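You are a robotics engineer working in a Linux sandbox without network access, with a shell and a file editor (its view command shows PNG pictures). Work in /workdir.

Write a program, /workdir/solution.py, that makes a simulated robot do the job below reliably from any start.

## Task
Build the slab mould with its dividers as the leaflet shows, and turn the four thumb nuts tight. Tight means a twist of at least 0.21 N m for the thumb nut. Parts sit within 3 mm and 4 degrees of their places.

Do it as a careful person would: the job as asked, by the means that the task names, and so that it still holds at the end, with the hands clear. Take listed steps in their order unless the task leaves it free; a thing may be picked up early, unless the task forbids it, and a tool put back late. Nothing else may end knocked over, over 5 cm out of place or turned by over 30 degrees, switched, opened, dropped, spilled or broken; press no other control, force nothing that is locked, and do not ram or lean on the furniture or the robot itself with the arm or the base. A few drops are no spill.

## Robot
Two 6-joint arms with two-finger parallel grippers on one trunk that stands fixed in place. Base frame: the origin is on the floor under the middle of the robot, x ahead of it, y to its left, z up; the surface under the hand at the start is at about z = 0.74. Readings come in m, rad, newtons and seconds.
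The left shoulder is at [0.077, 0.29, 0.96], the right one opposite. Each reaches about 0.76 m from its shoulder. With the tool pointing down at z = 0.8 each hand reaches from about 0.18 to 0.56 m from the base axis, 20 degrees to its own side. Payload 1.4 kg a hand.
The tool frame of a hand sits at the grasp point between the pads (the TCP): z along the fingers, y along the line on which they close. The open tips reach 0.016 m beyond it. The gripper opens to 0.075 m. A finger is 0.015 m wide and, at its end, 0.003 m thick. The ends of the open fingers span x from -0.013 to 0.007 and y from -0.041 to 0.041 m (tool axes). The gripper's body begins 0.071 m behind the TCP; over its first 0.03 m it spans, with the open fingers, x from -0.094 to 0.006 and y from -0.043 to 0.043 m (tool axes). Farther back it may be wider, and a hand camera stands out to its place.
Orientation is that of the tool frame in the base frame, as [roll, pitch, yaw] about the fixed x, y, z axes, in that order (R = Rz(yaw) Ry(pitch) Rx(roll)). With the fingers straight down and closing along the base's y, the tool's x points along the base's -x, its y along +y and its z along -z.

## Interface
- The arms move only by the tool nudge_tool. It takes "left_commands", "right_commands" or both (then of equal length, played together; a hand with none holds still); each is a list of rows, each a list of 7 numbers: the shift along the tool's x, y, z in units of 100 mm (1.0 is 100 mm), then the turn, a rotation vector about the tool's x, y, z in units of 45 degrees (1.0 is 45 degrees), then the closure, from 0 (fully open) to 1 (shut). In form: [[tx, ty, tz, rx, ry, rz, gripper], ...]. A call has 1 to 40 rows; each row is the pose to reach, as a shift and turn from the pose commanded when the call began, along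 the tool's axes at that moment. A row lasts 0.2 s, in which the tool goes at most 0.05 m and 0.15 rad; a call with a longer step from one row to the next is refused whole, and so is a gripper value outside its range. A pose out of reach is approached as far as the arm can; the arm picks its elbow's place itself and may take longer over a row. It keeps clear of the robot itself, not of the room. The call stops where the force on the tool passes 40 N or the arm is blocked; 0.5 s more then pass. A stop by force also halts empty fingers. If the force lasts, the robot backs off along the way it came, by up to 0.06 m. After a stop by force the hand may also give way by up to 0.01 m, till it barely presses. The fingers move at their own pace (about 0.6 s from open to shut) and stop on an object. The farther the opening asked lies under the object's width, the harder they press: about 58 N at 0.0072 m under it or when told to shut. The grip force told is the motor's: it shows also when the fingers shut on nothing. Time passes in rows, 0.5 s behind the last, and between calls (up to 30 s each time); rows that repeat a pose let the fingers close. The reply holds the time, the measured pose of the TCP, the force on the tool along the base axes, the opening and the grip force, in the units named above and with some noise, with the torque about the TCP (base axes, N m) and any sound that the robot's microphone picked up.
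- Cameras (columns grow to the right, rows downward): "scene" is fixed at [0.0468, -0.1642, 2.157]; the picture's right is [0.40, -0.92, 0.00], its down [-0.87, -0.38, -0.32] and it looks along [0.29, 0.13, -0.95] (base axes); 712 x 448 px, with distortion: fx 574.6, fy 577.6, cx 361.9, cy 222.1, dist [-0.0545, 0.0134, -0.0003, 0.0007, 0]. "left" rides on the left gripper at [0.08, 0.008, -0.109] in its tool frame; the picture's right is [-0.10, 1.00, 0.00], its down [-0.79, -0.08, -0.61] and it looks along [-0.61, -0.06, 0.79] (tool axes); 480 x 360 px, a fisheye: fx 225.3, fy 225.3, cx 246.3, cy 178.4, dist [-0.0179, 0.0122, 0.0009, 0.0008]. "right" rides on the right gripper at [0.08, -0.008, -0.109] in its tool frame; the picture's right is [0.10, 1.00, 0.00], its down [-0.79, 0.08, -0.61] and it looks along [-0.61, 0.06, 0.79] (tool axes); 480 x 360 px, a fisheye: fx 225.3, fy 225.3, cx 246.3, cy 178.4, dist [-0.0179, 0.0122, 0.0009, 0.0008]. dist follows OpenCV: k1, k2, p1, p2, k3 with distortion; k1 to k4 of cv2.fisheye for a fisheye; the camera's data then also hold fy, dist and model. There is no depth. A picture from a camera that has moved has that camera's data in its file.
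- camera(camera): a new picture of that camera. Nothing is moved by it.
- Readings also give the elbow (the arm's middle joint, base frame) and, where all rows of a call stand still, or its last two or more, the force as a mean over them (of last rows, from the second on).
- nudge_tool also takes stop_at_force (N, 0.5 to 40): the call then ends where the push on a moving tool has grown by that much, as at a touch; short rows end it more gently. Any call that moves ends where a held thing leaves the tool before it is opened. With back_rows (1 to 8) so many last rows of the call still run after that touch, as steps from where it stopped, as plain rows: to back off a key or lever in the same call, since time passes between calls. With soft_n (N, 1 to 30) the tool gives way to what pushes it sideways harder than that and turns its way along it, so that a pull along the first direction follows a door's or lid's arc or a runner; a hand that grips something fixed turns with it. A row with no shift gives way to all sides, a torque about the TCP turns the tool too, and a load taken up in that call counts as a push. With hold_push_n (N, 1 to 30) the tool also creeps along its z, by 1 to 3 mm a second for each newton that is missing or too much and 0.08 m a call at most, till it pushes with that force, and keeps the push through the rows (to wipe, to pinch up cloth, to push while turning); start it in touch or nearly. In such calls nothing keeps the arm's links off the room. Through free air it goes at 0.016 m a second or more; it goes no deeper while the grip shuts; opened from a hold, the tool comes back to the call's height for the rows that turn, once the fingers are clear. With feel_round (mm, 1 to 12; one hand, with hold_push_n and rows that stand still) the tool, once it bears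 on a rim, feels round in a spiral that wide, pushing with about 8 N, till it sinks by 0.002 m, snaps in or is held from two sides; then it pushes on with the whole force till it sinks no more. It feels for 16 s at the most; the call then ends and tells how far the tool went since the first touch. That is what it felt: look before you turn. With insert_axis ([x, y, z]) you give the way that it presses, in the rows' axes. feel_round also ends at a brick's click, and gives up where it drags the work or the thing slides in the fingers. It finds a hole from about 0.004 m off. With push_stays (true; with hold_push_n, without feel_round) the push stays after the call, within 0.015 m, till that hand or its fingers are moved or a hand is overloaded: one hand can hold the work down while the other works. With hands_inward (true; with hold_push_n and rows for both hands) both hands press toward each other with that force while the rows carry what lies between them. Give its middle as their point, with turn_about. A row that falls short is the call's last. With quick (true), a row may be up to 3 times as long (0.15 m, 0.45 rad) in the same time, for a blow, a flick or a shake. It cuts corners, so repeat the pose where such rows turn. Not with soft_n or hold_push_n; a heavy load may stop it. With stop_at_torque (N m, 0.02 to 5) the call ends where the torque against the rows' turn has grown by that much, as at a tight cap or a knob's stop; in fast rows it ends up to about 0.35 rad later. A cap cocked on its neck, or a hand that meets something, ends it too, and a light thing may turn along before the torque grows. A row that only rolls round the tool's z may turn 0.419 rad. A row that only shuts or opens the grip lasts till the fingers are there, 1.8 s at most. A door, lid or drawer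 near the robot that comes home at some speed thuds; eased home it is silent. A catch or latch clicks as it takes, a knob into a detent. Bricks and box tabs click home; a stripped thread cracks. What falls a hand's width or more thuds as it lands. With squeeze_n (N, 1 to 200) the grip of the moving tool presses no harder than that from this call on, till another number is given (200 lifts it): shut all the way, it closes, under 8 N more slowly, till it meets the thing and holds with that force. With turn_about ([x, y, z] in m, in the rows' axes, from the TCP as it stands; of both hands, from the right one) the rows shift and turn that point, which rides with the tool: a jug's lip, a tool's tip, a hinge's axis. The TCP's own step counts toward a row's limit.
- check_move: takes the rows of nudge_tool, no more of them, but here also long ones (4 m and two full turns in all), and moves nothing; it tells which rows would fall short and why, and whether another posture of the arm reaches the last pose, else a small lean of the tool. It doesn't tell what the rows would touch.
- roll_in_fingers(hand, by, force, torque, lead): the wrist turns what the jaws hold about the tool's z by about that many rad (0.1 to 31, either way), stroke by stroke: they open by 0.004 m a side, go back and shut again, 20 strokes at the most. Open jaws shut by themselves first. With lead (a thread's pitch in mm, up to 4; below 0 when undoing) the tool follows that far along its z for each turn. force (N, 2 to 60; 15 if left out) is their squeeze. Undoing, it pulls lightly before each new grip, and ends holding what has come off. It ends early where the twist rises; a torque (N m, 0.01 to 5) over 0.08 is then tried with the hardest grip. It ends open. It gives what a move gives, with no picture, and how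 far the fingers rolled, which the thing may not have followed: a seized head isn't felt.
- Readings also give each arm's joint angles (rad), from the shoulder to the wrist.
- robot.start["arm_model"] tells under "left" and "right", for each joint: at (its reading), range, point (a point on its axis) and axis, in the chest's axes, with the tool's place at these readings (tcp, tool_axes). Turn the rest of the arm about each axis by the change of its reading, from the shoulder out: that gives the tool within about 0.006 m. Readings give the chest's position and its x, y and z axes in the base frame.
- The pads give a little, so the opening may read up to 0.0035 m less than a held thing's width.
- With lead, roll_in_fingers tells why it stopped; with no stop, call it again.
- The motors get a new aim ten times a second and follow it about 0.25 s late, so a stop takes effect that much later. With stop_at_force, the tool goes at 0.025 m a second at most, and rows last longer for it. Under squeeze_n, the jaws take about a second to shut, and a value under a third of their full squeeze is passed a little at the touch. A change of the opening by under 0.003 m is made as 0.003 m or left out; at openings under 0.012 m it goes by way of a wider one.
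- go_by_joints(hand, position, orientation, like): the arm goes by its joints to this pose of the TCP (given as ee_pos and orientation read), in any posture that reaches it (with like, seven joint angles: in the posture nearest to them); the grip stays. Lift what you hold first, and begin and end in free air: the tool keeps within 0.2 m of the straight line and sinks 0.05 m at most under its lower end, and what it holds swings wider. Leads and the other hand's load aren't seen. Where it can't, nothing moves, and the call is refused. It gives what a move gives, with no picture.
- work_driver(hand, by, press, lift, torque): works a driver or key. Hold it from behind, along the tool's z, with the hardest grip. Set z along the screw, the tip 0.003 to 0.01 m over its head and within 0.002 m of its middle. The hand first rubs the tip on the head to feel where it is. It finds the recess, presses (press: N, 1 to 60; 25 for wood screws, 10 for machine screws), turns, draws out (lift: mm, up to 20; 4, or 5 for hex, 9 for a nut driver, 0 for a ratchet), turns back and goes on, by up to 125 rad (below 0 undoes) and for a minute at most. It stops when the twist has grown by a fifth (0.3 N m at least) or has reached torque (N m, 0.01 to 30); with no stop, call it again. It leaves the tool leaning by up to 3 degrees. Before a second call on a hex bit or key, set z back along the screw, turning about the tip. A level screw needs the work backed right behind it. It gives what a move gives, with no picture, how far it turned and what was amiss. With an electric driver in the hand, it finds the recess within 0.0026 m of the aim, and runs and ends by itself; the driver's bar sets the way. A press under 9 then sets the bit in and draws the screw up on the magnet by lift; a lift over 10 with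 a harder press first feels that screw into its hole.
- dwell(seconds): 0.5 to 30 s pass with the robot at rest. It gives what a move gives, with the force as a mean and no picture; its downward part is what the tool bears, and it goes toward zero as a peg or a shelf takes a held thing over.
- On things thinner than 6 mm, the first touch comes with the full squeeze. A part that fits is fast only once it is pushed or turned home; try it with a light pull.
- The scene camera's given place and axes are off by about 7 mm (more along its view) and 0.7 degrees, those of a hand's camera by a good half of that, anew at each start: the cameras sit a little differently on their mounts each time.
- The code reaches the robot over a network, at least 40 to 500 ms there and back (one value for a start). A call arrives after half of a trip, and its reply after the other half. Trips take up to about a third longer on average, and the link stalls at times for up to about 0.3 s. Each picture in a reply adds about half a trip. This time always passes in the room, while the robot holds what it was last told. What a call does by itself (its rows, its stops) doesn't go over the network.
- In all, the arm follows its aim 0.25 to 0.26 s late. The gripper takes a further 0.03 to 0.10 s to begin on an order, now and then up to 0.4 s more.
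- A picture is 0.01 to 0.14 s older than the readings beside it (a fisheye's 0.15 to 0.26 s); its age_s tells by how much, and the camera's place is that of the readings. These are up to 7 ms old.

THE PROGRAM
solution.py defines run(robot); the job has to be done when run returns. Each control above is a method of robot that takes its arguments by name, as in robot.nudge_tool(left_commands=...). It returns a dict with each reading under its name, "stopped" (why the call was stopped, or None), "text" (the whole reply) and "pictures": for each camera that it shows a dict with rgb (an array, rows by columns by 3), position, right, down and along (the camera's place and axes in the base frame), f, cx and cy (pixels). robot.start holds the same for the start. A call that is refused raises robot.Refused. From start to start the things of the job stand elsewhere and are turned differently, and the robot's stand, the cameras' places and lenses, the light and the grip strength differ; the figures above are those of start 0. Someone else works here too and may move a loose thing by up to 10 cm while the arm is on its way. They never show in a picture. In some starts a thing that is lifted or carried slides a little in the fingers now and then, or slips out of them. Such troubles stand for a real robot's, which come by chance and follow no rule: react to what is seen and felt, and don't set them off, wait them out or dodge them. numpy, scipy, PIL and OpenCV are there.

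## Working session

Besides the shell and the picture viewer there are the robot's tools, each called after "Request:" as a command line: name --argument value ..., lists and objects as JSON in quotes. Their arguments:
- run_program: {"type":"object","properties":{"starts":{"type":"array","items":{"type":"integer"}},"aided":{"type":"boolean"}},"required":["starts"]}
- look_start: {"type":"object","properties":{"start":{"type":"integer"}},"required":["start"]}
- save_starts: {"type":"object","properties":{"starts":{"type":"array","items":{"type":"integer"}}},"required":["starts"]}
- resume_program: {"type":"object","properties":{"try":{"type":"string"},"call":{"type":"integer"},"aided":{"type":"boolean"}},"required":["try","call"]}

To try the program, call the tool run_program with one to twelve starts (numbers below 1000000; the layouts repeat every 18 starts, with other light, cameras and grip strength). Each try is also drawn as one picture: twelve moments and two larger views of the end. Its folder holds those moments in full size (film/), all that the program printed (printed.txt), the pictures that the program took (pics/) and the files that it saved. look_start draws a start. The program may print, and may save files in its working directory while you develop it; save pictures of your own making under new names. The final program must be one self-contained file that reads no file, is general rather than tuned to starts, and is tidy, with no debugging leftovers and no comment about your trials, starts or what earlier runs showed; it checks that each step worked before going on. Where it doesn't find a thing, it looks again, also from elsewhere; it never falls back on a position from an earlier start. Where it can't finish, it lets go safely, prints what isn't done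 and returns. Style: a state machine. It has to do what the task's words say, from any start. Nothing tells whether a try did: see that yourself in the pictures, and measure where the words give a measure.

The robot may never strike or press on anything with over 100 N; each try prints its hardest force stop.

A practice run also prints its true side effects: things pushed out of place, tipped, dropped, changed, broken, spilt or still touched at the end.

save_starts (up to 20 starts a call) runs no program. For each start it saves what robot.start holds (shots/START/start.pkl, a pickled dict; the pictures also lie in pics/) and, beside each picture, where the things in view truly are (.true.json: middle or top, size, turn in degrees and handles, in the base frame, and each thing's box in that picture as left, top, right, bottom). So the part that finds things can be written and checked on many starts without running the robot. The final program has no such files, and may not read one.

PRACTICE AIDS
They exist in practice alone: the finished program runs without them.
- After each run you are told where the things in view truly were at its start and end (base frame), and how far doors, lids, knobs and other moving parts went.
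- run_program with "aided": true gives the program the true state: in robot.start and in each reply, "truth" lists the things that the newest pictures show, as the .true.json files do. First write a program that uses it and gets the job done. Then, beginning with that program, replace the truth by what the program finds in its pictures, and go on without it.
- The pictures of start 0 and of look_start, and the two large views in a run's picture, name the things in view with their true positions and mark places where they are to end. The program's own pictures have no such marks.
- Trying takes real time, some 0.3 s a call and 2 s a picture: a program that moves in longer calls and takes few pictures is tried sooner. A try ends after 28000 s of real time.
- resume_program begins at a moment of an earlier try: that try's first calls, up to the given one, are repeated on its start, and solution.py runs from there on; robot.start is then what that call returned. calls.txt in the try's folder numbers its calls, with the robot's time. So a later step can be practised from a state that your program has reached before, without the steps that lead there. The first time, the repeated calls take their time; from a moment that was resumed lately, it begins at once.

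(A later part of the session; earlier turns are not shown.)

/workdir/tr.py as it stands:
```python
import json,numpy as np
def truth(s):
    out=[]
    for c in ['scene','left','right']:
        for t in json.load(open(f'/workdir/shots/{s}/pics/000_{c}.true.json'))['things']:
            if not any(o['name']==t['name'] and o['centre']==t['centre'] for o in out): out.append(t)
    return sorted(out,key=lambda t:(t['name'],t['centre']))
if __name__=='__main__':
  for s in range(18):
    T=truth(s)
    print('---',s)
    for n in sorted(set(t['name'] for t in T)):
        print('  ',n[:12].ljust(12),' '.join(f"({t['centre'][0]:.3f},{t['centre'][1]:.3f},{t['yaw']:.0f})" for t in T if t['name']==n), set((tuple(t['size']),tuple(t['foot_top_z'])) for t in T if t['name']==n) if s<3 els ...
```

```bash
cd /workdir; cat src/c_vision.py
```

```text
# ---------------------------------------------------------------- pictures

LENS_CIRCLE = 246


class Picture:
    """One picture: its lens, its white-balanced pixels and how much each pixel looks like each part."""

    def __init__(self, data, white=None):
        self.f = np.array([data["f"], data["fy"]])
        self.centre = np.array([data["cx"], data["cy"]])
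        self.dist = np.array(data["dist"], float)
        self.fisheye = data["model"] == "fisheye"
        axes = np.stack([data["right"], data["down"], data["along"]], 1)
        self.given = frame(data["position"], Rotation.from_matrix(axes).as_rotvec())
        rgb = data["rgb"].astype(np.float32) + 1
        self.size = np.array(rgb.shape[1::-1])
        self.white = self.find_white(rgb, white)
        self.rgb = cv2.GaussianBlur(rgb, (0, 0), 0.5) / self.white
        self.maps = {}

    @staticmethod
    def find_white(rgb, known):
        pixels = cv2.GaussianBlur(rgb, (0, 0), 1.5)[::3, ::3].reshape(-1, 3)
        level = pixels.mean(1)
        cast = np.log(pixels / (1 if known is None else known))
        grey = (np.abs(cast - cast[:, 1:2]).max(1) < (0.45 if known is None else 0.12)) & (level > 15)
        grey &= level >= np.percentile(level[grey], 70 if known is None else 85)
        white = np.median(pixels[grey], 0)
        return white if known is None else (known * white.mean() / known.mean()).astype(np.float32)

    def looks(self, colour):
        """For each pixel, from 0 to 1, whether it has this colour."""
        if not self.maps:
            r, g, b = cv2.split(cv2.GaussianBlur(self.rgb, (0, 0), 0.7))
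            total = r + g + b + 0.02
            red, warm, level = (r - g) / total, (r + g - 2 * b) / total, total / 3
            self.maps = {
                "green": ramp(-red, 0.025, 0.055) * ramp(warm - 1.1 * red, -0.08, -0.02),
                "yellow": ramp(warm, 0.16, 0.34) * ramp(0.27 * warm - red, 0.0, 0.04),
                "blue": ramp(-warm, 0.12, 0.26) * ramp(1.4 * red - warm, -0.02, 0.05),
                "pink": ramp(red, 0.09, 0.2) * ramp(red - 1.1 * warm, -0.02, 0.06),
                "brown": (ramp(red, 0.035, 0.075) * ramp(warm - red, 0.0, 0.06) * ramp(red - 0.2 * warm, 0.0, 0.03)
                          * ramp(-level, -0.7, -0.55)),
                "black": ramp(-level, -0.55, -0.38) * ramp(-np.hypot(1.6 * red, 0.6 * warm), -0.15, -0.08)}
        return self.maps[colour]

    def project(self, points):
        x, y, z = np.moveaxis(points, -1, 0)
        k = self.dist
        if self.fisheye:
            r = np.maximum(np.hypot(x, y), 1e-12)
            angle = np.arctan2(r, z)
            t = np.minimum(angle, 1.5) ** 2
            scale = angle * (1 + t * (k[0] + t * (k[1] + t * (k[2] + t * k[3])))) / r
            flat = np.stack([x * scale, y * scale], -1)
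        else:
            x, y = x / np.maximum(z, 1e-3), y / np.maximum(z, 1e-3)
            t = x * x + y * y
            scale = 1 + t * (k[0] + t * (k[1] + t * k[4]))
            flat = np.stack([x * scale + 2 * k[2] * x * y + k[3] * (t + 2 * x * x),
                             y * scale + 2 * k[3] * x * y + k[2] * (t + 2 * y * y)], -1)
        return flat * self.f + self.centre

    def rays(self, pixels):
        pixels = np.asarray(pixels, float)
        flat = (pixels - self.centre) / self.f
        for _ in range(6):
            if self.fisheye:
                angle = np.maximum(norm(flat), 1e-9)[..., None]
                ray = np.concatenate([flat * np.sin(angle) / angle, np.cos(angle)], -1)
            else:
                ray = unit(np.concatenate([flat, np.ones_like(flat[..., :1])], -1))
            flat = flat + (pixels - self.project(ray)) / self.f
        return ray

    def inside(self, pixels, border=3):
        ok = np.all((pixels > border) & (pixels < self.size - 1 - border), -1)
        return ok & (norm(pixels - self.centre) < LENS_CIRCLE - border) if self.fisheye else ok


def sample(image, pixels):
    pixels = np.asarray(pixels, np.float32)
    if pixels.ndim == 2:
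        return sample(image, pixels[:, None])[:, 0]
    if not len(pixels):
        return np.zeros(pixels.shape[:2] + image.shape[2:], image.dtype)
    return cv2.remap(image, pixels[..., 0], pixels[..., 1], cv2.INTER_LINEAR, borderMode=cv2.BORDER_REPLICATE)


# ---------------------------------------------------------------- fitting models to pictures

class Node:
    """A frame in a tree of frames, with a shape if it can be seen."""

    def __init__(self, T, parent=None, shape=None):
        self.T, self.parent, self.shape = T, parent, shape

    def world(self):
        return self.T if self.parent is None else self.parent.world() @ self.T

    def chain(self):
        return [self] + (self.parent.chain() if self.parent else [])

    def attach(self, parent):
        T = self.world()
        self.parent, self.T = parent, T if parent is None else inv(parent.world()) @ T

    def sensitivity(self):
        return np.eye(6)

    def correct(self, change, fitted=None):
        self.T = self.T @ untwist(change) if fitted is None else fitted


class View:
    """A picture, the frame of its camera and the pixels that the robot hides."""

    def __init__(self, picture, camera, pieces=()):
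        self.picture, self.camera = picture, camera
        hidden = np.zeros(picture.rgb.shape[:2], np.uint8)
        for piece in pieces:
            points = apply(inv(camera.world()), piece)
            points = points[points[:, 2] > 0.005]
            if len(points) > 2:
                cv2.fillConvexPoly(hidden, cv2.convexHull(picture.project(points).clip(-2e3, 2e3).astype(np.int32)), 1)
        self.hidden = cv2.dilate(hidden, np.ones((7, 7), np.uint8))

    def pixels(self, points):
        return self.picture.project(apply(inv(self.camera.world()), points))

    def clear(self, pixels, border=3):
        return self.picture.inside(pixels, border) & (sample(self.hidden, pixels) == 0)


def first_hit(eye, points, bodies):
    """Along the lines from the eye to the points: the share of the way at which a body is met, and which."""
    share, which = np.full(len(points), np.inf), np.full(len(points), -1)
    rays = points - eye
    along = unit(rays)
    for i, body in enumerate(bodies):
        T, boxes, low, high = body.world(), body.shape.boxes, body.shape.low, body.shape.high
        to_middle = apply(T, (low + high) / 2) - eye
        near = np.flatnonzero(to_middle @ to_middle - (along @ to_middle) ** 2 < norm(high - low) ** 2 / 4)
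        local = rays[near] @ T[:3, :3]
        slope = (1 / np.where(np.abs(local) < 1e-9, 1e-9, local))[:, None]
        rel = boxes - apply(inv(T), eye)
        a, b = rel[:, 0] * slope, rel[:, 1] * slope
        enter, leave = np.minimum(a, b).max(-1), np.maximum(a, b).min(-1)
        enter = np.where((enter < leave) & (enter > 0), enter, np.inf).min(1)
        closer = enter < share[near]
        share[near[closer]], which[near[closer]] = enter[closer], i
    return share, which


def visible_edges(view, body, bodies, creases=True):
    """The body's edge points in sight: place in the body, pixel, outward normal, and whether its colour ends there."""
    shape = body.shape
    camera = view.camera.world()
    T = inv(camera) @ body.world()
    points = apply(T, shape.points)
    sight = unit(points)
    normal_a, normal_b = shape.face_a @ T[:3, :3].T, shape.face_b @ T[:3, :3].T
    a, b = -np.sum(normal_a * sight, 1), -np.sum(normal_b * sight, 1)
    outline = (a > 0) != (b > 0)
    crease = (a > 0.1) & (b > 0.1) & (np.sum(normal_a * normal_b, 1) < 0.8) & creases
    pixels = view.picture.project(points)
    keep = np.flatnonzero((outline | crease) & (points[:, 2] > 0.01) & view.clear(pixels))
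    points, pixels, outline, sight = points[keep], pixels[keep], outline[keep], sight[keep]
    tangent = shape.tangent[keep] @ T[:3, :3].T
    side = unit(np.cross(tangent, sight))
    side *= np.sign(np.sum(side * (normal_a + normal_b)[keep], 1))[:, None]
    run = view.picture.project(points + tangent * MM) - pixels
    normal = unit(run[:, ::-1] * [1, -1])
    normal *= np.sign(np.sum(normal * (view.picture.project(points + side * MM) - pixels), 1))[:, None]
    distance = norm(points)
    step = side * (2 * distance / view.picture.f[0])[:, None]
    share, which = first_hit(camera[:3, 3], apply(camera, np.vstack([points, points + step])), bodies)
    n = len(points)
    slack = np.where(outline, 1.0, 1.5) * 2 * MM / distance
    seen = (share[:n] > 1 - slack) & (norm(run) > 0.12) & ~(outline & (share[n:] < 1 - 2 * slack))
    colours = np.array([other.shape.colour for other in bodies] + [""])
    border = outline & (colours[which[n:]] != shape.colour)
    seen &= border | creases
    return shape.points[keep][seen], pixels[seen], normal[seen], border[seen]


def find_edges(view, colour, pixels, normal, border, reach):
    """How far along each normal the picture shows the edge, in pixels, and how clearly (0 to 1)."""
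    step = 0.5 if reach <= 6 else 1.0
    pad = int(3 / step)
    offsets = np.arange(-int(reach / step) - pad, int(reach / step) + pad + 1) * step
    line = pixels[:, None] + offsets[:, None] * normal[:, None]
    across = normal[:, None, ::-1] * [1.2, -1.2]
    rgb = sum(sample(view.picture.rgb, line + k * across) for k in (-1, 0, 1)) / 3
    match = sum(sample(view.picture.looks(colour), line + k * across) for k in (-1, 0, 1)) / 3
    clear = view.clear(line, 1)

    def at(values, shift):
        k = pad + int(round(shift / step))
        return values[:, k:k + len(offsets) - 2 * pad]

    slope = norm(at(rgb, 1) - at(rgb, -1))
    contrast = slope / (norm(at(rgb, 0)) + 0.25)
    inner, outer = np.max([at(match, k) for k in (-3, -2, -1)], 0), np.min([at(match, k) for k in (1, 2, 3)], 0)
    gate = np.where(border[:, None], inner * (1 - 0.9 * outer), inner * at(match, 2))
    peak = np.zeros_like(slope, bool)
    peak[:, 1:-1] = (slope[:, 1:-1] >= slope[:, :-2]) & (slope[:, 1:-1] > slope[:, 2:])
    quality = peak * gate * ramp(contrast, 0.035, 0.12) * at(clear, -2) * at(clear, 2)
    offsets = offsets[pad:-pad]
    best = np.argmax(quality * (0.25 + np.minimum(contrast, 0.5)) * np.exp(-(offsets / reach) ** 2), 1)
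    rows, k = np.arange(len(best)), np.clip(best, 1, len(offsets) - 2)
    left, mid, right = slope[rows, k - 1], slope[rows, k], slope[rows, k + 1]
    fine = np.clip(0.5 * (right - left) / np.maximum(2 * mid - left - right, 1e-6), -0.5, 0.5)
    return offsets[k] + fine * step, quality[rows, best] * np.where(border, 1.0, 0.5)


class Marks:
    """Where one picture shows the edges of one body."""

    def __init__(self, view, body, bodies, reach):
        self.view, self.body = view, body
        self.points, pixels, self.normal, self.border = visible_edges(view, body, bodies, creases=reach <= 4)
        offset, self.quality = find_edges(view, body.shape.colour, pixels, self.normal, self.border, reach)
        self.target = pixels + offset[:, None] * self.normal

    def errors(self):
        return np.sum((self.target - self.view.pixels(apply(self.body.world(), self.points))) * self.normal, 1)

    def agree(self):
        return (self.quality > np.where(self.border, 0.3, 0.15)) & (np.abs(self.errors()) < 1.0)


class Fit:
    """Moves the free frames until the edges of the watched bodies lie on the edges in the pictures."""

    def __init__(self, pairs, bodies, free, covariance, reaches=(12, 8, 5, 3, 2.5), guess=None):
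        self.free, self.before = free, [node.T for node in free]
        self.prior = np.linalg.inv(covariance)
        for node, T in (guess or {}).items():
            node.T = T
        for reach in reaches:
            self.marks = [Marks(view, body, bodies, reach) for view, body in pairs]
            for scale in (reach / 2, reach / 4, reach / 6):
                self.solve(max(scale, 0.5))
        self.after = [node.T for node in free]
        self.expected, self.found, self.details = ({body: 0 for _, body in pairs} for _ in range(3))
        for marks in self.marks:
            agree = marks.agree()
            self.expected[marks.body] += int(marks.border.sum())
            self.found[marks.body] += int(np.sum(agree & marks.border))
            self.details[marks.body] += int(agree.sum())
        self.change = self.moves()
        self.surprise = np.sqrt(self.change @ self.prior @ self.change)
        for node, T in zip(free, self.before):
            node.T = T

    def moves(self):
        return twist(inv(np.array(self.before)) @ np.array([node.T for node in self.free])).ravel()

    def solve(self, scale):
        H, g = self.prior.copy(), -self.prior @ self.moves()
        for marks in self.marks:
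            seer, seen = marks.view.camera.chain(), marks.body.chain()
            signs = [(node in seen) - (node in seer) for node in self.free]
            if not len(marks.points) or not any(signs):
                continue
            world = apply(marks.body.world(), marks.points)
            pixels = marks.view.pixels(world + np.vstack([np.zeros(3), np.eye(3) * 1e-5])[:, None])
            error = np.sum((marks.target - pixels[0]) * marks.normal, 1)
            gradient = np.sum((pixels[1:] - pixels[0]) * marks.normal, -1).T / 1e-5
            J, columns = [], []
            for i in np.flatnonzero(signs):
                T = self.free[i].world()
                local = signs[i] * gradient @ T[:3, :3]
                J += [local, np.cross(apply(inv(T), world), local)]
                columns += range(6 * i, 6 * i + 6)
            J = np.hstack(J)
            weighted = J * (marks.quality / (1 + (error / scale) ** 2) ** 2 / max(scale, 1.0) ** 2)[:, None]
            H[np.ix_(columns, columns)] += weighted.T @ J
            g[columns] += weighted.T @ error
        self.covariance = np.linalg.inv(H)
        for node, change in zip(self.free, (self.covariance @ g).reshape(-1, 6)):
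            node.T = node.T @ untwist(change)

    def support(self, *bodies):
        """The share of the outline in sight that the pictures confirm."""
        return sum(self.found.get(b, 0) for b in bodies) / max(sum(self.expected.get(b, 0) for b in bodies), 12)


class Belief:
    """One Kalman filter over the errors of all frames and of the arms' calibrations."""

    def __init__(self):
        self.covariance, self.rows = np.zeros((0, 0)), {}

    def loosen(self, node, noise, keep=1.0):
        """Adds doubt about a frame; with keep at 0 all that was known of it is forgotten."""
        if node not in self.rows:
            self.rows[node] = slice(len(self.covariance), len(self.covariance) + len(noise))
            self.covariance = np.pad(self.covariance, (0, len(noise)))
        rows = self.rows[node]
        self.covariance[:, rows] *= keep
        self.covariance.T[:, rows] *= keep
        self.covariance[rows, rows] += np.diag(noise ** 2)

    def selector(self, nodes):
        A = np.zeros((6 * len(nodes), len(self.covariance)))
        for i, node in enumerate(nodes):
            A[6 * i:6 * i + 6, self.rows[node]] = node.sensitivity()
        return A

    def pin(self, node):
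        """A new frame that stays where this one is now, and shares its errors."""
        chain, steps = node.chain(), untwist(np.eye(6) * 1e-6)
        offsets = [inv(link.world()) @ node.world() for link in chain]
        A = np.hstack([twist(inv(T) @ steps @ T).T / 1e-6 for T in offsets]) @ self.selector(chain)
        A = np.vstack([np.eye(len(self.covariance)), A])
        pinned = Node(node.world())
        self.rows[pinned] = slice(len(A) - 6, len(A))
        self.covariance = A @ self.covariance @ A.T
        self.loosen(pinned, sigma(0.1, 0.02))
        return pinned

    def fit(self, pairs, bodies, **options):
        chains = [node for view, body in pairs for node in view.camera.chain() + body.chain()]
        free = [node for node in self.rows if node in chains]
        A = self.selector(free)
        return Fit(pairs, bodies, free, A @ self.covariance @ A.T, **options)

    def absorb(self, fit):
        gain = self.covariance @ self.selector(fit.free).T @ fit.prior
        change, fitted = gain @ fit.change, dict(zip(fit.free, fit.after))
        self.covariance -= gain @ (np.linalg.inv(fit.prior) - fit.covariance) @ gain.T
        self.covariance = (self.covariance + self.covariance.T) / 2
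        for node, rows in self.rows.items():
            node.correct(change[rows], fitted.get(node))
```

```bash
cd /workdir; cat src/d_kin.py src/e_arm.py
```

```text
# ---------------------------------------------------------------- the arms' geometry

SIDES = {"left": 1, "right": -1}
SHOULDER, UPPER_ARM, FOREARM, WRIST_LINK = 0.02, 0.264, 0.2523, 0.074
WRIST_TO_TCP = np.array([0.044, 0, 0.1664])
LINKS = np.array([[0, 0, 0], [SHOULDER, 0, 0], [0, 0, UPPER_ARM], [0, 0, FOREARM], [0, 0, WRIST_LINK], [0, 0, 0]])
AXES = np.array([Z, Y, Y, Y, -X, Z])
# Swivel, shoulder, elbow (0 when straight), wrist pitch, wrist lean and roll.
JOINT_LOW = np.array([-2.0, -1.5, 0.16, -1.29, -1.53, -2.055])
JOINT_HIGH = np.array([2.0, 2.05, 2.8, 1.772, 1.53, 2.055])
WIDEST = 0.075


def forward(root, q):
    """The frames of the six joints and of the tool, for any number of postures."""
    frames = [root]
    for i in range(6):
        frames.append(frames[-1] @ frame(LINKS[i], q[..., i, None] * AXES[i]))
    return np.stack(frames[1:] + [frames[-1] @ frame(WRIST_TO_TCP)], -3)


def backward(root, T):
    """The posture for each tool pose; beyond reach the elbow angle goes below zero."""
    T = inv(root) @ T
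    R = T[..., :3, :3]
    wrist = T[..., :3, 3] - R @ WRIST_TO_TCP
    swivel = np.arctan2(wrist[..., 1], wrist[..., 0])
    c, s = np.cos(swivel)[..., None], np.sin(swivel)[..., None]
    out, side, up = c * R[..., 0, :] + s * R[..., 1, :], c * R[..., 1, :] - s * R[..., 0, :], R[..., 2, :]
    pitch = np.arctan2(out[..., 2], -up[..., 2])
    u = np.hypot(wrist[..., 0], wrist[..., 1]) - SHOULDER - WRIST_LINK * np.sin(pitch)
    v = wrist[..., 2] + WRIST_LINK * np.cos(pitch)
    cosine = (u * u + v * v - UPPER_ARM ** 2 - FOREARM ** 2) / (2 * UPPER_ARM * FOREARM)
    bend = np.arccos(np.clip(cosine, -1, 1))
    shoulder = np.arctan2(u, v) - np.arctan2(FOREARM * np.sin(bend), UPPER_ARM + FOREARM * np.cos(bend))
    ahead = -np.cos(pitch)[..., None] * out - np.sin(pitch)[..., None] * up
    return np.stack([swivel, shoulder, bend - np.sqrt(2 * np.maximum(cosine - 1, 0)), np.pi - pitch - shoulder - bend,
                     np.arcsin(np.clip(side[..., 2], -1, 1)), np.arctan2(-ahead[..., 1], ahead[..., 0])], -1)


def leeway(q):
    """How far a posture is from the nearest joint limit."""
    return np.minimum(q - JOINT_LOW, JOINT_HIGH - q).min(-1)


def gravity_load(q):
    """Roughly the torque that the arm's own weight puts on each joint."""
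    upper, fore, wrist = np.moveaxis(np.sin(np.cumsum(q[..., 1:4], -1)), -1, 0)
    lean = -0.67 * np.sin(q[..., 4]) * np.cos(q[..., 1:4].sum(-1))
    pitch = wrist * (0.94 + 0.67 * np.cos(q[..., 4]))
    return np.stack([0 * upper, 9.6 * upper + 5.4 * fore + pitch, 5.4 * fore + pitch, pitch, lean, 0 * upper], -1)


# A finger from its tip upward: height along the tool, far edge, thickness. Its near edge is straight.
FINGER = np.array([(16, -5.5, 2.2), (11, -9.3, 2.4), (5.8, -13, 3.2), (-2.6, -20.8, 4.7), (-13.5, -30.3, 6.6),
                   (-24, -39.5, 10.7), (-34.4, -48.5, 15), (-44, -57, 19), (-54, -66, 22.8), (-70, -80, 22.8)])
FINGER_POINTS = np.array([(x, y, z) for z, far, thick in FINGER for y in (0, thick)
                          for x in np.linspace(far, min(8.3, 18 - 0.8 * z), 3 + int(-far / 9))]) * MM
# The rest of the arm as boxes, with the frame that carries each.
LIMBS = [(6, Shape("gripper", boxes=[(-94, 8, -46, 46, -101, -71)])),
         (6, Shape("wrist", boxes=[(-80, -8, -36, 36, -200, -101)])),
         (6, Shape("camera", boxes=[(64, 106, -26, 26, -138, -97)])),
         (6, Shape("stalk", boxes=[(-8, 70, -10, 10, -135, -108)])),
         (3, Shape("wrist link", boxes=[(-45, 45, -45, 45, -40, 110)])),
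         (2, Shape("forearm", boxes=[(-75, 35, -40, 40, -40, 250)])),
         (1, Shape("upper arm", boxes=[(-40, 40, -45, 45, 0, 264)]))]
LIMB_POINTS = [shape.filling(0.02 if link == 6 else 0.05) for link, shape in LIMBS]
FINGERS = Shape("fingers", boxes=[(-14, 9, -9, 9, 0, 16), (-35, 9, -14, 14, -20, 0), (-80, 9, -30, 30, -71, -20)])


def make_finger(side):
    """The edges of a finger that the hand's own camera sees."""
    shape = Shape("finger", "black")
    outer = np.array([(8.02, 2.18, 10.93), (8.22, 6.46, -13.47), (8.66, 22.8, -54.12)]) * [1, side, 1]
    inner = np.array([(-5.44, 0, 15.63), (-13.03, -0.29, 5.79), (-20.79, 0.03, -2.63), (-48.47, 1.81, -34.41)]) * [1, side, 1]
    for p, q in zip(outer, outer[1:]):
        shape.edge(p, q, X, (-0.8, side, 0.6), 2.0)
    for p, q in zip(inner, inner[1:]):
        shape.edge(p, q, (0.1, -side, 0), (-1, 0, 0.6), 2.0)
    return shape


FINGER_EDGES = {side: make_finger(side) for side in (-1, 1)}


def finger_points(width, side):
    return (FINGER_POINTS + Y * width / 2) * [1, side, 1]
# ---------------------------------------------------------------- the robot among the things

# An arm's errors: its root, its joints' zeros, their sag per N m, its tool, and what changes with posture.
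SLACK = sigma(0.8, 0.2)
ARM_DOUBT = np.concatenate([sigma(4, 0.6), np.full(6, 2.5 * DEG), np.array([0, 0.3, 0.3, 1, 1, 0]) * DEG,
                            sigma(2.5, 0.7), SLACK])
FURNITURE = [Node(frame(), shape=Shape("furniture", boxes=[box])) for box in (
    (-500, 1500, -1500, 1500, 0, TABLE / MM), (-300, 175, -400, 400, 0, 890), (-300, 130, -170, 170, 0, 1500))]


def read_pose(reply, hand):
    return frame(reply[hand + "_ee_pos"], Rotation.from_euler("xyz", reply[hand + "_orientation"]).as_rotvec())


class Arm(Node):
    """As a node, an arm is the true pose of its tool. Postures are joint angles as the motors read them."""

    def __init__(self, hand, reply):
        super().__init__(frame())
        self.hand, self.side = hand, SIDES[hand]
        self.root = frame((0.06, 0.3 * self.side, 0.96))
        self.errors = np.zeros((5, 6))
        self.aim = read_pose(reply, hand)
        self.mount = inv(self.aim) @ Picture(reply["pictures"][hand]).given
        self.camera = Node(self.mount, self)
        self.white, self.opening, self.held = None, WIDEST, None
        self.width = reply[hand + "_gripper_width"]
        self.stand(self.aim)

    def stand(self, read):
        self.q = backward(self.root, read)
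        self.T = self.frames(self.q)[6]

    def frames(self, q, errors=None):
        root, zero, sag, tool, slack = self.errors if errors is None else errors
        frames = forward(self.root @ untwist(root), q + zero + sag * gravity_load(q))
        frames[..., 6, :, :] = frames[..., 6, :, :] @ untwist(tool) @ untwist(slack)
        return frames

    def posture(self, T):
        root, zero, sag, tool, slack = self.errors
        q = backward(self.root @ untwist(root), T @ inv(untwist(tool) @ untwist(slack))) - zero
        return q - sag * gravity_load(q - sag * gravity_load(q - sag * gravity_load(q)))

    def aimed(self):
        """The posture that the arm was last told to take."""
        return backward(self.root, self.aim)

    def lag(self):
        """From where the tool is to where it was told to be."""
        return self.frames(self.aimed())[6, :3, 3] - self.T[:3, 3]

    def sensitivity(self):
        tools = np.array([self.frames(self.q, self.errors + step)[6] for step in np.eye(30).reshape(30, 5, 6) * 1e-6])
        return twist(inv(self.frames(self.q)[6]) @ tools).T / 1e-6

    def correct(self, change, fitted=None):
        self.errors = self.errors + change.reshape(5, 6)
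        if fitted is not None:
            self.errors[4] = twist(untwist(self.errors[4]) @ inv(self.frames(self.q)[6]) @ fitted)
        self.T = self.frames(self.q)[6]

    def limbs(self):
        frames = self.frames(self.q)
        return [Node(frames[link], shape=shape) for link, shape in LIMBS + [(6, FINGERS)]]

    def pieces(self, for_own_camera):
        """Convex clouds of points that cover what of the arm may get into a picture."""
        fingers = [finger_points(self.width, side) for side in (-1, 1)]
        pieces = [apply(self.T, points[half]) for points in fingers
                  for half in (points[:, 2] > -0.014, points[:, 2] < -0.013)]
        frames, limbs = self.frames(self.q), list(zip(LIMBS, LIMB_POINTS))
        return pieces + [apply(frames[link], points) for (link, _), points in (limbs[:1] if for_own_camera else limbs)]


def box_gap(points, low, high):
    outside = np.maximum(low - points, points - high)
    return norm(np.maximum(outside, 0)) + np.minimum(outside.max(-1), 0)


def gaps(points, bodies, far=0.06):
    """The distance from each point to the nearest of the bodies."""
    flat = points.reshape(-1, 3)
    gap = np.full(len(flat), far)
    for body in bodies:
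        shape, local = body.shape, apply(inv(body.world()), flat)
        near = np.flatnonzero(np.all((local > shape.low - far) & (local < shape.high + far), 1))
        gap[near] = np.minimum(gap[near], box_gap(local[near, None], shape.boxes[:, 0], shape.boxes[:, 1]).min(1))
    return gap.reshape(points.shape[:-1])


class Station:
    """Moves the arms, takes pictures and keeps track of where everything is."""

    def __init__(self, robot):
        self.robot, self.reply, self.belief = robot, robot.start, Belief()
        self.arms = [Arm(hand, robot.start) for hand in SIDES]
        self.things, self.obstacles = [], list(FURNITURE)
        self.scene = Node(Picture(robot.start["pictures"]["scene"]).given)
        self.belief.loosen(self.scene, sigma((8, 8, 15), 0.8))
        for arm in self.arms:
            self.belief.loosen(arm, ARM_DOUBT)
            self.belief.loosen(arm.camera, sigma(3.5, 0.4))

    def other(self, arm):
        return self.arms[arm is self.arms[0]]

    def family(self, thing):
        return [node for node in self.things if thing in node.chain()]

    # ------------------------------------------------------------ moving

    def take(self, reply):
        self.reply = reply
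        for arm in self.arms:
            read = read_pose(reply, arm.hand)
            keep = np.exp(-norm(backward(arm.root, read) - arm.q) / 0.7)
            noise = np.r_[np.zeros(24), SLACK * np.sqrt(1 - keep ** 2)]
            self.belief.loosen(arm, noise, np.r_[np.ones(24), np.full(6, keep)])
            arm.errors[4] *= keep
            arm.stand(read)
            arm.width = reply[arm.hand + "_gripper_width"]

    def send(self, aims, **options):
        """Plays one row for each of the arms' aims; returns why it was cut short, if it was."""
        rows = {}
        for arm, poses in aims.items():
            steps = twist(inv(arm.aim) @ poses) * np.repeat([10, 4 / np.pi], 3)
            rows[arm.hand + "_commands"] = [step + [1 - arm.opening / WIDEST] for step in steps.tolist()]
        reply = self.robot.nudge_tool(**rows, **options)
        self.take(reply)
        cut = reply["stopped"] or ("out of reach" in reply["text"] and "out of reach")
        for arm, poses in aims.items():
            arm.aim = read_pose(reply, arm.hand) if cut else poses[-1]
        return cut

    def follow(self, paths, stride=0.045, turn=0.135, rest=1, **options):
        """Takes each arm through its postures, at most a stride and a turn in each row."""
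        paths = {arm: np.vstack([arm.aimed(), q]) for arm, q in paths.items()}
        effort = 1e-9
        for arm, q in paths.items():
            poses = forward(arm.root, q)[:, 6]
            steps = twist(inv(poses[:-1]) @ poses[1:])
            effort = np.maximum(effort, np.maximum(norm(steps[:, :3]) / stride, norm(steps[:, 3:]) / turn))
        effort = np.r_[0, np.cumsum(effort)]
        pace = np.r_[0.5, np.ones(int(effort[-1])), 0.5] if effort[-1] > 1 else np.ones(1)
        stops = np.cumsum(np.r_[pace, np.zeros(rest)]) * effort[-1] / pace.sum()
        aims = {arm: forward(arm.root, np.stack([np.interp(stops, effort, joint) for joint in q.T], 1))[:, 6]
                for arm, q in paths.items()}
        count = min(40, int(2.9 / turn)) if effort[-1] * turn > 2.9 else 40
        for first in range(0, len(stops), count):
            cut = self.send({arm: poses[first:first + count] for arm, poses in aims.items()}, **options)
            if cut:
                raise Trouble(f"a move was cut short: {cut}")

    def straight(self, arm, *poses, stride=0.025, **options):
        """Takes the tool along straight lines."""
        corners = [arm.frames(arm.aimed())[6], *poses]
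        q = arm.posture(np.concatenate([between(A, B, np.linspace(0.1, 1, 10)) for A, B in zip(corners, poses)]))
        if leeway(q[-1]) < -0.05:
            raise Trouble("a pose is out of reach")
        self.follow({arm: np.clip(q, JOINT_LOW - 0.05, JOINT_HIGH)}, stride, **options)

    def grip(self, arms, opening, **options):
        for arm in arms:
            arm.opening = opening
        self.send({arm: arm.aim[None] for arm in arms}, **options)

    def room(self, arm, q, opening, ignore=(), laden=True, shy=True):
        """For each posture, how much room the arm and its load have beyond a safe margin."""
        frames = arm.frames(q)
        near = np.vstack([finger_points(opening, side) for side in (-1, 1)])
        margin = np.interp(-near[:, 2], (0, 0.07), (0.0005, 0.004))
        if arm.held and laden:
            near = np.vstack([near, apply(arm.held.T, arm.held.shape.filling(0.012))])
        points = np.concatenate([apply(frames[..., 6, :, :], near)] + [
            apply(frames[..., link, :, :], cloud) for (link, _), cloud in zip(LIMBS, LIMB_POINTS)], -2)
        margin = np.r_[margin, np.zeros(len(near) - len(margin)), np.full(points.shape[-2] - len(near), 0.006)]
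        bodies = [body for body in self.things + self.obstacles if body is not arm.held and body not in ignore]
        room = (gaps(points, bodies) - margin).min(-1)
        return np.minimum(room, gaps(points, self.other(arm).limbs()).min(-1) - 0.022) if shy else room

    def route(self, arm, start, goal):
        """Postures from start to goal, with the arm raised on the way as far as it takes."""
        share = np.linspace(0, 1, 25)[:, None]
        line = start + (goal - start) * share ** 2 * (3 - 2 * share)
        hump = np.sin(np.pi * share) ** 0.8
        opening, best = max(arm.width, arm.opening), (-1, None)
        for rise, fold in ((0, 0), (0.12, 0), (0.25, 0.15), (0.4, 0.3), (0.7, 0.8)):
            q = line + hump * [0, -rise, fold, 0.7 * (rise - fold), 0, 0]
            q[1:-1] = np.clip(q[1:-1], JOINT_LOW, JOINT_HIGH - 0.01)
            room = self.room(arm, q, opening)
            least = np.minimum(np.minimum(room[0] + 0.1 * share[:, 0], room[-1] + 0.1 * share[::-1, 0]), 0.015)
            spare = np.min(room - least) if room[-1] > -0.003 else -1
            if spare > -0.001:
                return q
            if np.all(room > np.minimum(least, 0.006) - 0.001) and spare > best[0]:
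                best = (spare, q)
        return best[1]

    def home(self, arm):
        return arm.posture(planar(0.32, 0.33 * arm.side, 0.99, 0) @ DOWN)

    def travel(self, arm, goal):
        """Goes through free air; the other arm makes way if it has to."""
        if norm(goal - arm.aimed()) < 0.005:
            return
        path, other = self.route(arm, arm.aimed(), goal), self.other(arm)
        if path is None:
            away = self.route(other, other.aimed(), self.home(other))
            if away is not None:
                self.follow({other: away})
                path = self.route(arm, arm.aimed(), goal)
        if path is None:
            legs = [self.route(arm, arm.aimed(), self.home(arm)), self.route(arm, self.home(arm), goal)]
            if any(leg is None for leg in legs):
                raise Trouble(f"the {arm.hand} arm has no free way")
            path = np.vstack(legs)
        self.follow({arm: path})

    # ------------------------------------------------------------ looking

    def gauge_camera(self, arm, picture):
        """Finds how the camera sits on the gripper from where it sees the fingers."""
        view = View(picture, arm.camera)
        fingers = [Node(slide(Y, side * arm.width / 2), arm, FINGER_EDGES[side]) for side in (-1, 1)]
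        fit = self.belief.fit([(view, finger) for finger in fingers], [], reaches=(16, 12, 8, 5, 3, 2.5))
        note("fingers", arm.hand, round(fit.support(*fingers), 2), (twist(inv(arm.mount) @ fit.after[-1]) / sigma(1, 1)).round(2))  #dbg
        if fit.support(*fingers) > 0.5:
            self.belief.absorb(fit)

    def photograph(self, arm=None, gauge=False):
        """A view from the arm's camera, or from the scene camera."""
        name = arm.hand if arm else "scene"
        picture = Picture(self.robot.camera(camera=name)["pictures"][name], arm.white if arm else None)
        if arm:
            arm.stand(picture.given @ inv(arm.mount))
            arm.white = picture.white if arm.white is None else arm.white
        if gauge:
            self.gauge_camera(arm, picture)
        pieces = [piece for each in self.arms for piece in each.pieces(each is arm)]
        return View(picture, arm.camera if arm else self.scene, pieces)

    def observe(self, views, within=0.45, **options):
        """Updates all that the views show; things that are not where they should be are left out."""
        pairs = [(view, thing) for view in views for thing in self.things if thing.shape not in RACK_LOADS
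                 and norm(thing.world()[:3, 3] - view.camera.world()[:3, 3]) < within
                 and view.clear(view.pixels(apply(thing.world(), thing.shape.points[::7]))).any()]
        missing = []
        while pairs:
            fit = self.belief.fit(pairs, self.things, **options)
            note("fit", " ".join(f"{t.shape.name}:{fit.support(t):.2f}/{n}" for t, n in fit.expected.items() if n))  #dbg
            show(views, fit)  #dbg
            poor = [thing for thing, count in fit.expected.items() if count >= 12 and fit.support(thing) < 0.4]
            if not poor:
                self.belief.absorb(fit)
                return [thing for thing, count in fit.found.items() if count >= 10], missing
            missing += poor
            pairs = [pair for pair in pairs if pair[1] not in poor]
        return [], missing

    def look(self, *arms, **options):
        return self.observe([self.photograph(arm) for arm in arms], **options)
```

```bash
cd /workdir; cat src/f_find.py; cat dev.py; cat t9.py; cat solution.py
```

```text
# ---------------------------------------------------------------- finding things

CELL = 0.002
WORK_AREA = (0.16, 0.93, -0.62, 0.56)
UNKNOWN_PLACE = sigma((15, 15, 0.05), (0.03, 0.03, 4))
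LYING_DOUBT = sigma((1.5, 1.5, 0), (0, 0, 0.6))
IN_RACK = sigma((1.5, 0.5, 0.1), (1, 0.05, 0.3))


def around(thing, reach):
    x, y = thing.world()[:2, 3]
    return x - reach, x + reach, y - reach, y + reach


class Plan:
    """The table from above, as a grid."""

    def __init__(self, x0, x1, y0, y1):
        self.xs, self.ys = np.arange(x0, x1, CELL), np.arange(y0, y1, CELL)

    def points(self, height):
        return np.stack(np.broadcast_arrays(self.xs[:, None], self.ys, TABLE + height), -1)

    def gather(self, views, image_of, heights):
        """The mean over the views of the least value along each cell's upright, and where any view sees it."""
        total = weight = 0
        for view in views:
            pixels = [view.pixels(self.points(height)) for height in heights]
            sharp = view.picture.f[0] / norm(self.points(0) - view.camera.world()[:3, 3])
            seen = np.all([view.clear(p) for p in pixels], 0) * sharp ** 2
            total = total + seen * np.min([sample(image_of(view.picture), p) for p in pixels], 0)
            weight = weight + seen
        return (total / np.maximum(weight, 1)).astype(np.float32), weight > 0


def stencil(outlines, yaw):
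    """Rewards a colour within the outlines and punishes it just round them."""
    half = int(max(norm(outline).max() for outline in outlines) / CELL) + 8
    inside, hull = np.zeros((2, 2 * half + 1, 2 * half + 1), np.uint8)
    corners = [np.round((apply(spin(Z, yaw), outline)[:, 1::-1] / CELL + half) * 8).astype(np.int32) for outline in outlines]
    for points in corners:
        cv2.fillConvexPoly(inside, cv2.convexHull(points), 1, shift=3)
    cv2.fillConvexPoly(hull, cv2.convexHull(np.vstack(corners)), 1, shift=3)
    away = cv2.distanceTransform(1 - hull, cv2.DIST_L2, 3)
    ring = (away > 1.5) & (away < 6)
    return (inside / inside.sum() - ring / ring.sum()).astype(np.float32)


def likely_places(members, views, area, yaws=None, level=0.0, count=6):
    """Poses at which a rigid group of (shape, pose) best explains the colours in the views."""
    plan, layers = Plan(*area), []
    for colour in {shape.colour for shape, _ in members}:
        outlines = [apply(T, shape.points) for shape, T in members if shape.colour == colour]
        low, high = np.vstack(outlines)[:, 2].min() + level, np.vstack(outlines)[:, 2].max() + level
        like, seen = plan.gather(views, lambda picture: picture.looks(colour), (0.8 * low + 0.2 * high, 0.1 * low + 0.9 * high))
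        layers.append((np.where(seen, like, 0.2 if yaws is None else 0.5).astype(np.float32), outlines))
    if yaws is None:
        yaws = [0.0] if members[0][0] is NUT else np.arange(0, 180 * len(layers), 4) * DEG
    scores = np.array([sum(cv2.filter2D(like, -1, stencil(outlines, yaw), borderType=cv2.BORDER_CONSTANT)
                           for like, outlines in layers) for yaw in yaws]) / len(layers)
    best, places = scores.max(0), []
    while len(places) < count and best.max() > 0.2:
        i, j = np.unravel_index(best.argmax(), best.shape)
        places.append(planar(plan.xs[i], plan.ys[j], TABLE + level, yaws[scores[:, i, j].argmax()]))
        note("  candidate", members[0][0].name, places[-1][:2, 3].round(3), round(yaw_of(places[-1]) / DEG), best.max().round(2))  #dbg
        best[norm(plan.points(0)[..., :2] - places[-1][:2, 3]) < 0.024] = 0
    return places


class Finder(Station):
    """Finds the things of the job."""

    def kept(self, view):
        """The view, made to last when the arm moves on."""
        view.camera = self.belief.pin(view.camera)
        return view

    def members(self, thing):
        return [node for node in self.family(thing) if node.shape not in RACK_LOADS] or [thing]

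    def overlaps(self, thing):
        family = self.family(thing)
        points = np.vstack([apply(node.world(), node.shape.filling(0.008)) for node in self.members(thing)])
        return gaps(points, [node for node in self.things if node not in family]).min() < -0.003

    def locate(self, thing, views, area=WORK_AREA):
        """Searches the views for a thing that stands on the table, with all that it carries."""
        members, before = self.members(thing), thing.T
        pairs = [(view, node) for view in views for node in members]
        group = [(node.shape, inv(thing.world()) @ node.world()) for node in members]
        for place in likely_places(group, views, area):
            fits = []
            for thing.T in [place, place @ spin(Z, np.pi)][:1 + (len(members) > 1 or thing.shape is END_WALL)]:
                self.belief.loosen(thing, UNKNOWN_PLACE, keep=0)
                if not self.overlaps(thing):
                    fits.append(self.belief.fit(pairs, self.things, reaches=(8, 5, 3, 2.5)))
            if fits:
                fit = max(fits, key=lambda each: sum(each.details.values()))
                note("  locate", thing.shape.name, round(fit.support(*members), 2), [sum(f.details.values()) for f in fits])  #dbg
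                if fit.support(*members) > 0.45:
                    self.belief.absorb(fit)
                    return True
        thing.T = before
        return False

    def add(self, shape):
        """A new thing, as yet nowhere, with its load if it is a rack."""
        thing = Node(frame(), shape=shape)
        self.things.append(thing)
        for part, y in RACK_LOADS.get(shape, ()):
            self.things.append(Node(frame((0, y * MM, 6 * MM)), thing, part))
            self.belief.loosen(self.things[-1], IN_RACK, keep=0)
        return thing

    def find_base(self, views):
        """Finds the base, and by it the true places of the cameras."""
        places = likely_places([(BASE, frame())], views, WORK_AREA)
        if not places:
            raise Trouble("the base is not in sight")
        base = self.add(BASE)
        base.T = places[0]
        self.belief.loosen(base, sigma((30, 30, 0.05), (0.05, 0.05, 5)), keep=0)
        used = []
        for view in sorted(views, key=lambda view: -view.clear(view.pixels(apply(base.T, BASE.points))).mean()):
            yaws = yaw_of(base.T) + np.arange(-8, 9, 2) * DEG
            for place in likely_places([(BASE, frame())], [view], around(base, 0.24), yaws, count=2):
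                fit = self.belief.fit([(view, base)], [base], reaches=(16, 12, 8, 5, 3, 2.5), guess={base: place})
                note("  base", round(fit.support(base), 2), fit.expected[base], round(fit.surprise, 1))  #dbg
                if fit.support(base) > 0.55 and fit.surprise < 6:
                    self.belief.absorb(fit)
                    used.append(view)
                    break
        return base, used

    def take_stock(self, views):
        """Finds all things of the job in views whose cameras are as yet only roughly known."""
        self.things, doubt = [], self.belief.covariance.copy()
        self.base, views = self.find_base(views)
        for shape in (LONG_RACK, SHORT_RACK, END_WALL, END_WALL, BAR, BAR, NUT, NUT, NUT, NUT):
            if not self.locate(self.add(shape), views):
                raise Trouble(f"a {shape.name} is not in sight")
        self.belief.covariance[:len(doubt), :len(doubt)] = doubt
        for thing in self.things:
            self.belief.loosen(thing, IN_RACK if thing.parent else UNKNOWN_PLACE, keep=0)
        self.observe(views, within=3, reaches=(5, 4, 3, 3, 2.5, 2.5))
        for thing in self.things:
            self.belief.loosen(thing, sigma(0, 0) if thing.parent else LYING_DOUBT)
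import glob,pickle,json,sys,os,time
import numpy as np, cv2
np.set_printoptions(linewidth=200,suppress=True)
LOG=[sys.stdout]; SHOW=[False]; CALLS=[0]
def note(*a): print(f'[{CALLS[0]}]',*a,file=LOG[0],flush=True)
def show(views,fit):
    if not SHOW[0]: return
    for n,T in zip(fit.free,fit.after): n.T=T
    os.makedirs('fits',exist_ok=True); k=len(glob.glob(f'fits/{CALLS[0]:04d}*'))
    cv2.imwrite(f'fits/{CALLS[0]:04d}_{k}.jpg',mont([draw(v,fit,scale=1.5) for v in views],len(views)),[1,88])
    for n,T in zip(fit.free,fit.before): n.T=T
for _f in sorted(glob.glob('/workdir/src/*.py')):
    exec(compile(open(_f).read(),_f,'exec'),globals())
from mont import mont
def draw(view,fit=None,bodies=None,scale=2,gamma=0.7):
    im=(np.clip(view.picture.rgb/1.3,0,1)**gamma*255)[...,::-1].astype('u1').copy()
    im[view.hidden>0.5]=(im[view.hidden>0.5]*np.array([1.25,0.95,0.85])).clip(0,255).astype('u1')
    im=cv2.resize(im,None,fx=scale,fy=scale,interpolation=cv2.INTER_CUBIC)
    def dot(p,c): cv2.circle(im,tuple(np.round(((p+0.5)*scale-0.5)*8).astype(int).tolist()),5,c,-1,cv2.LINE_AA,3)
    if fit is not None:
        for m in fit.marks:
            if m.view is not view or not len(m.points): continue
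            for p,ok,b in zip(view.pixels(apply(m.body.world(),m.points)),m.agree(),m.border):
                dot(p,((0,255,0) if b else (255,255,0)) if ok else ((0,0,255) if b else (255,0,255)))
    elif bodies:
        for b in bodies:
            for p in visible_edges(view,b,bodies)[1]: dot(p,(0,0,255))
    return im
class Tap:
    """counts and records calls"""
    def __init__(s,robot,record=True): s.r=robot; s.start=robot.start; s.Refused=robot.Refused; s.record=record; s.t0=time.time(); s.f=open('replies.pkl','wb'); pickle.dump(('start',{},dict(robot.start)),s.f)
    def __getattr__(s,name):
        def call(**kw):
            r=getattr(s.r,name)(**kw); CALLS[0]+=1; pickle.dump((name,kw,dict(r)),s.f); s.f.flush()
            if name!='camera' and (r.get('stopped') or 'out of reach' in r['text'] or 'sound' in r['text'] or 'heard' in r['text']): note(name,r['text'][:260].replace('\n',' | '),'...',r['text'][-200:].replace('\n',' | '))
            return r
        return call
def records(run):
    f=open(f'/workdir/runs/{run}/replies.pkl','rb'); out=[]
    while True:
        try: out.append(pickle.load(f))
        except EOFError: return out
class Replay:
    class Refused(Exception): pass
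    def __init__(s,run,first=0): s.rec=records(run); s.start=s.rec[0][2]; s.i=first; CALLS[0]=first
    def __getattr__(s,name):
        def call(**kw):
            s.i+=1; CALLS[0]+=1
            if s.i>=len(s.rec) or s.rec[s.i][0]!=name: raise EOFError(f'replay diverged at {s.i}: {name}')
            return s.rec[s.i][2]
        return call
from dev import *
from tr import truth
from t11 import errs
def survey(run):
    st=Finder(Replay(run)); views=[]
    for arm in st.arms:
        for i in range(3):
            st.take(st.robot.nudge_tool()); views.append(st.kept(st.photograph(arm,gauge=i<2)))
    views.append(st.kept(st.photograph()))
    try: st.take_stock(views)
    except Trouble as e: print(e)
    return st,views
if __name__=='__main__':
  for s in map(int,sys.argv[1:]):
    LOG[0]=open(f'v/log{s}.txt','w'); t=time.time()
    st,views=survey(f'010_start{s}/'); print(s,errs(s,st.things),round(time.time()-t))
    mont([draw(v,bodies=st.things,scale=1.3 if i<6 else 0.87) for i,v in enumerate(views)],3,f'v/s{s}.png'); st.robot=None; pickle.dump((st,views),open(f'v/sv{s}.pkl','wb'))
import sys; sys.path.insert(0,'/workdir')
from dev import *
SURVEY=[(0.36,0.10,0.99,-10,20,0.075),(0.48,0.27,0.97,0,30,0.04),(0.32,0.33,0.99,0,0,0.0)]
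def run(robot):
    t0=time.time(); st=Station(Tap(robot))
    for arm in st.arms:
        for x,y,z,yaw,pitch,w in SURVEY:
            arm.opening=w
            st.travel(arm,arm.posture(planar(x,y*arm.side,z,yaw*arm.side*DEG)@spin(Y,-pitch*DEG)@DOWN)); st.photograph(arm)
    st.photograph(); print(t0,time.time(),st.reply['t'])
```

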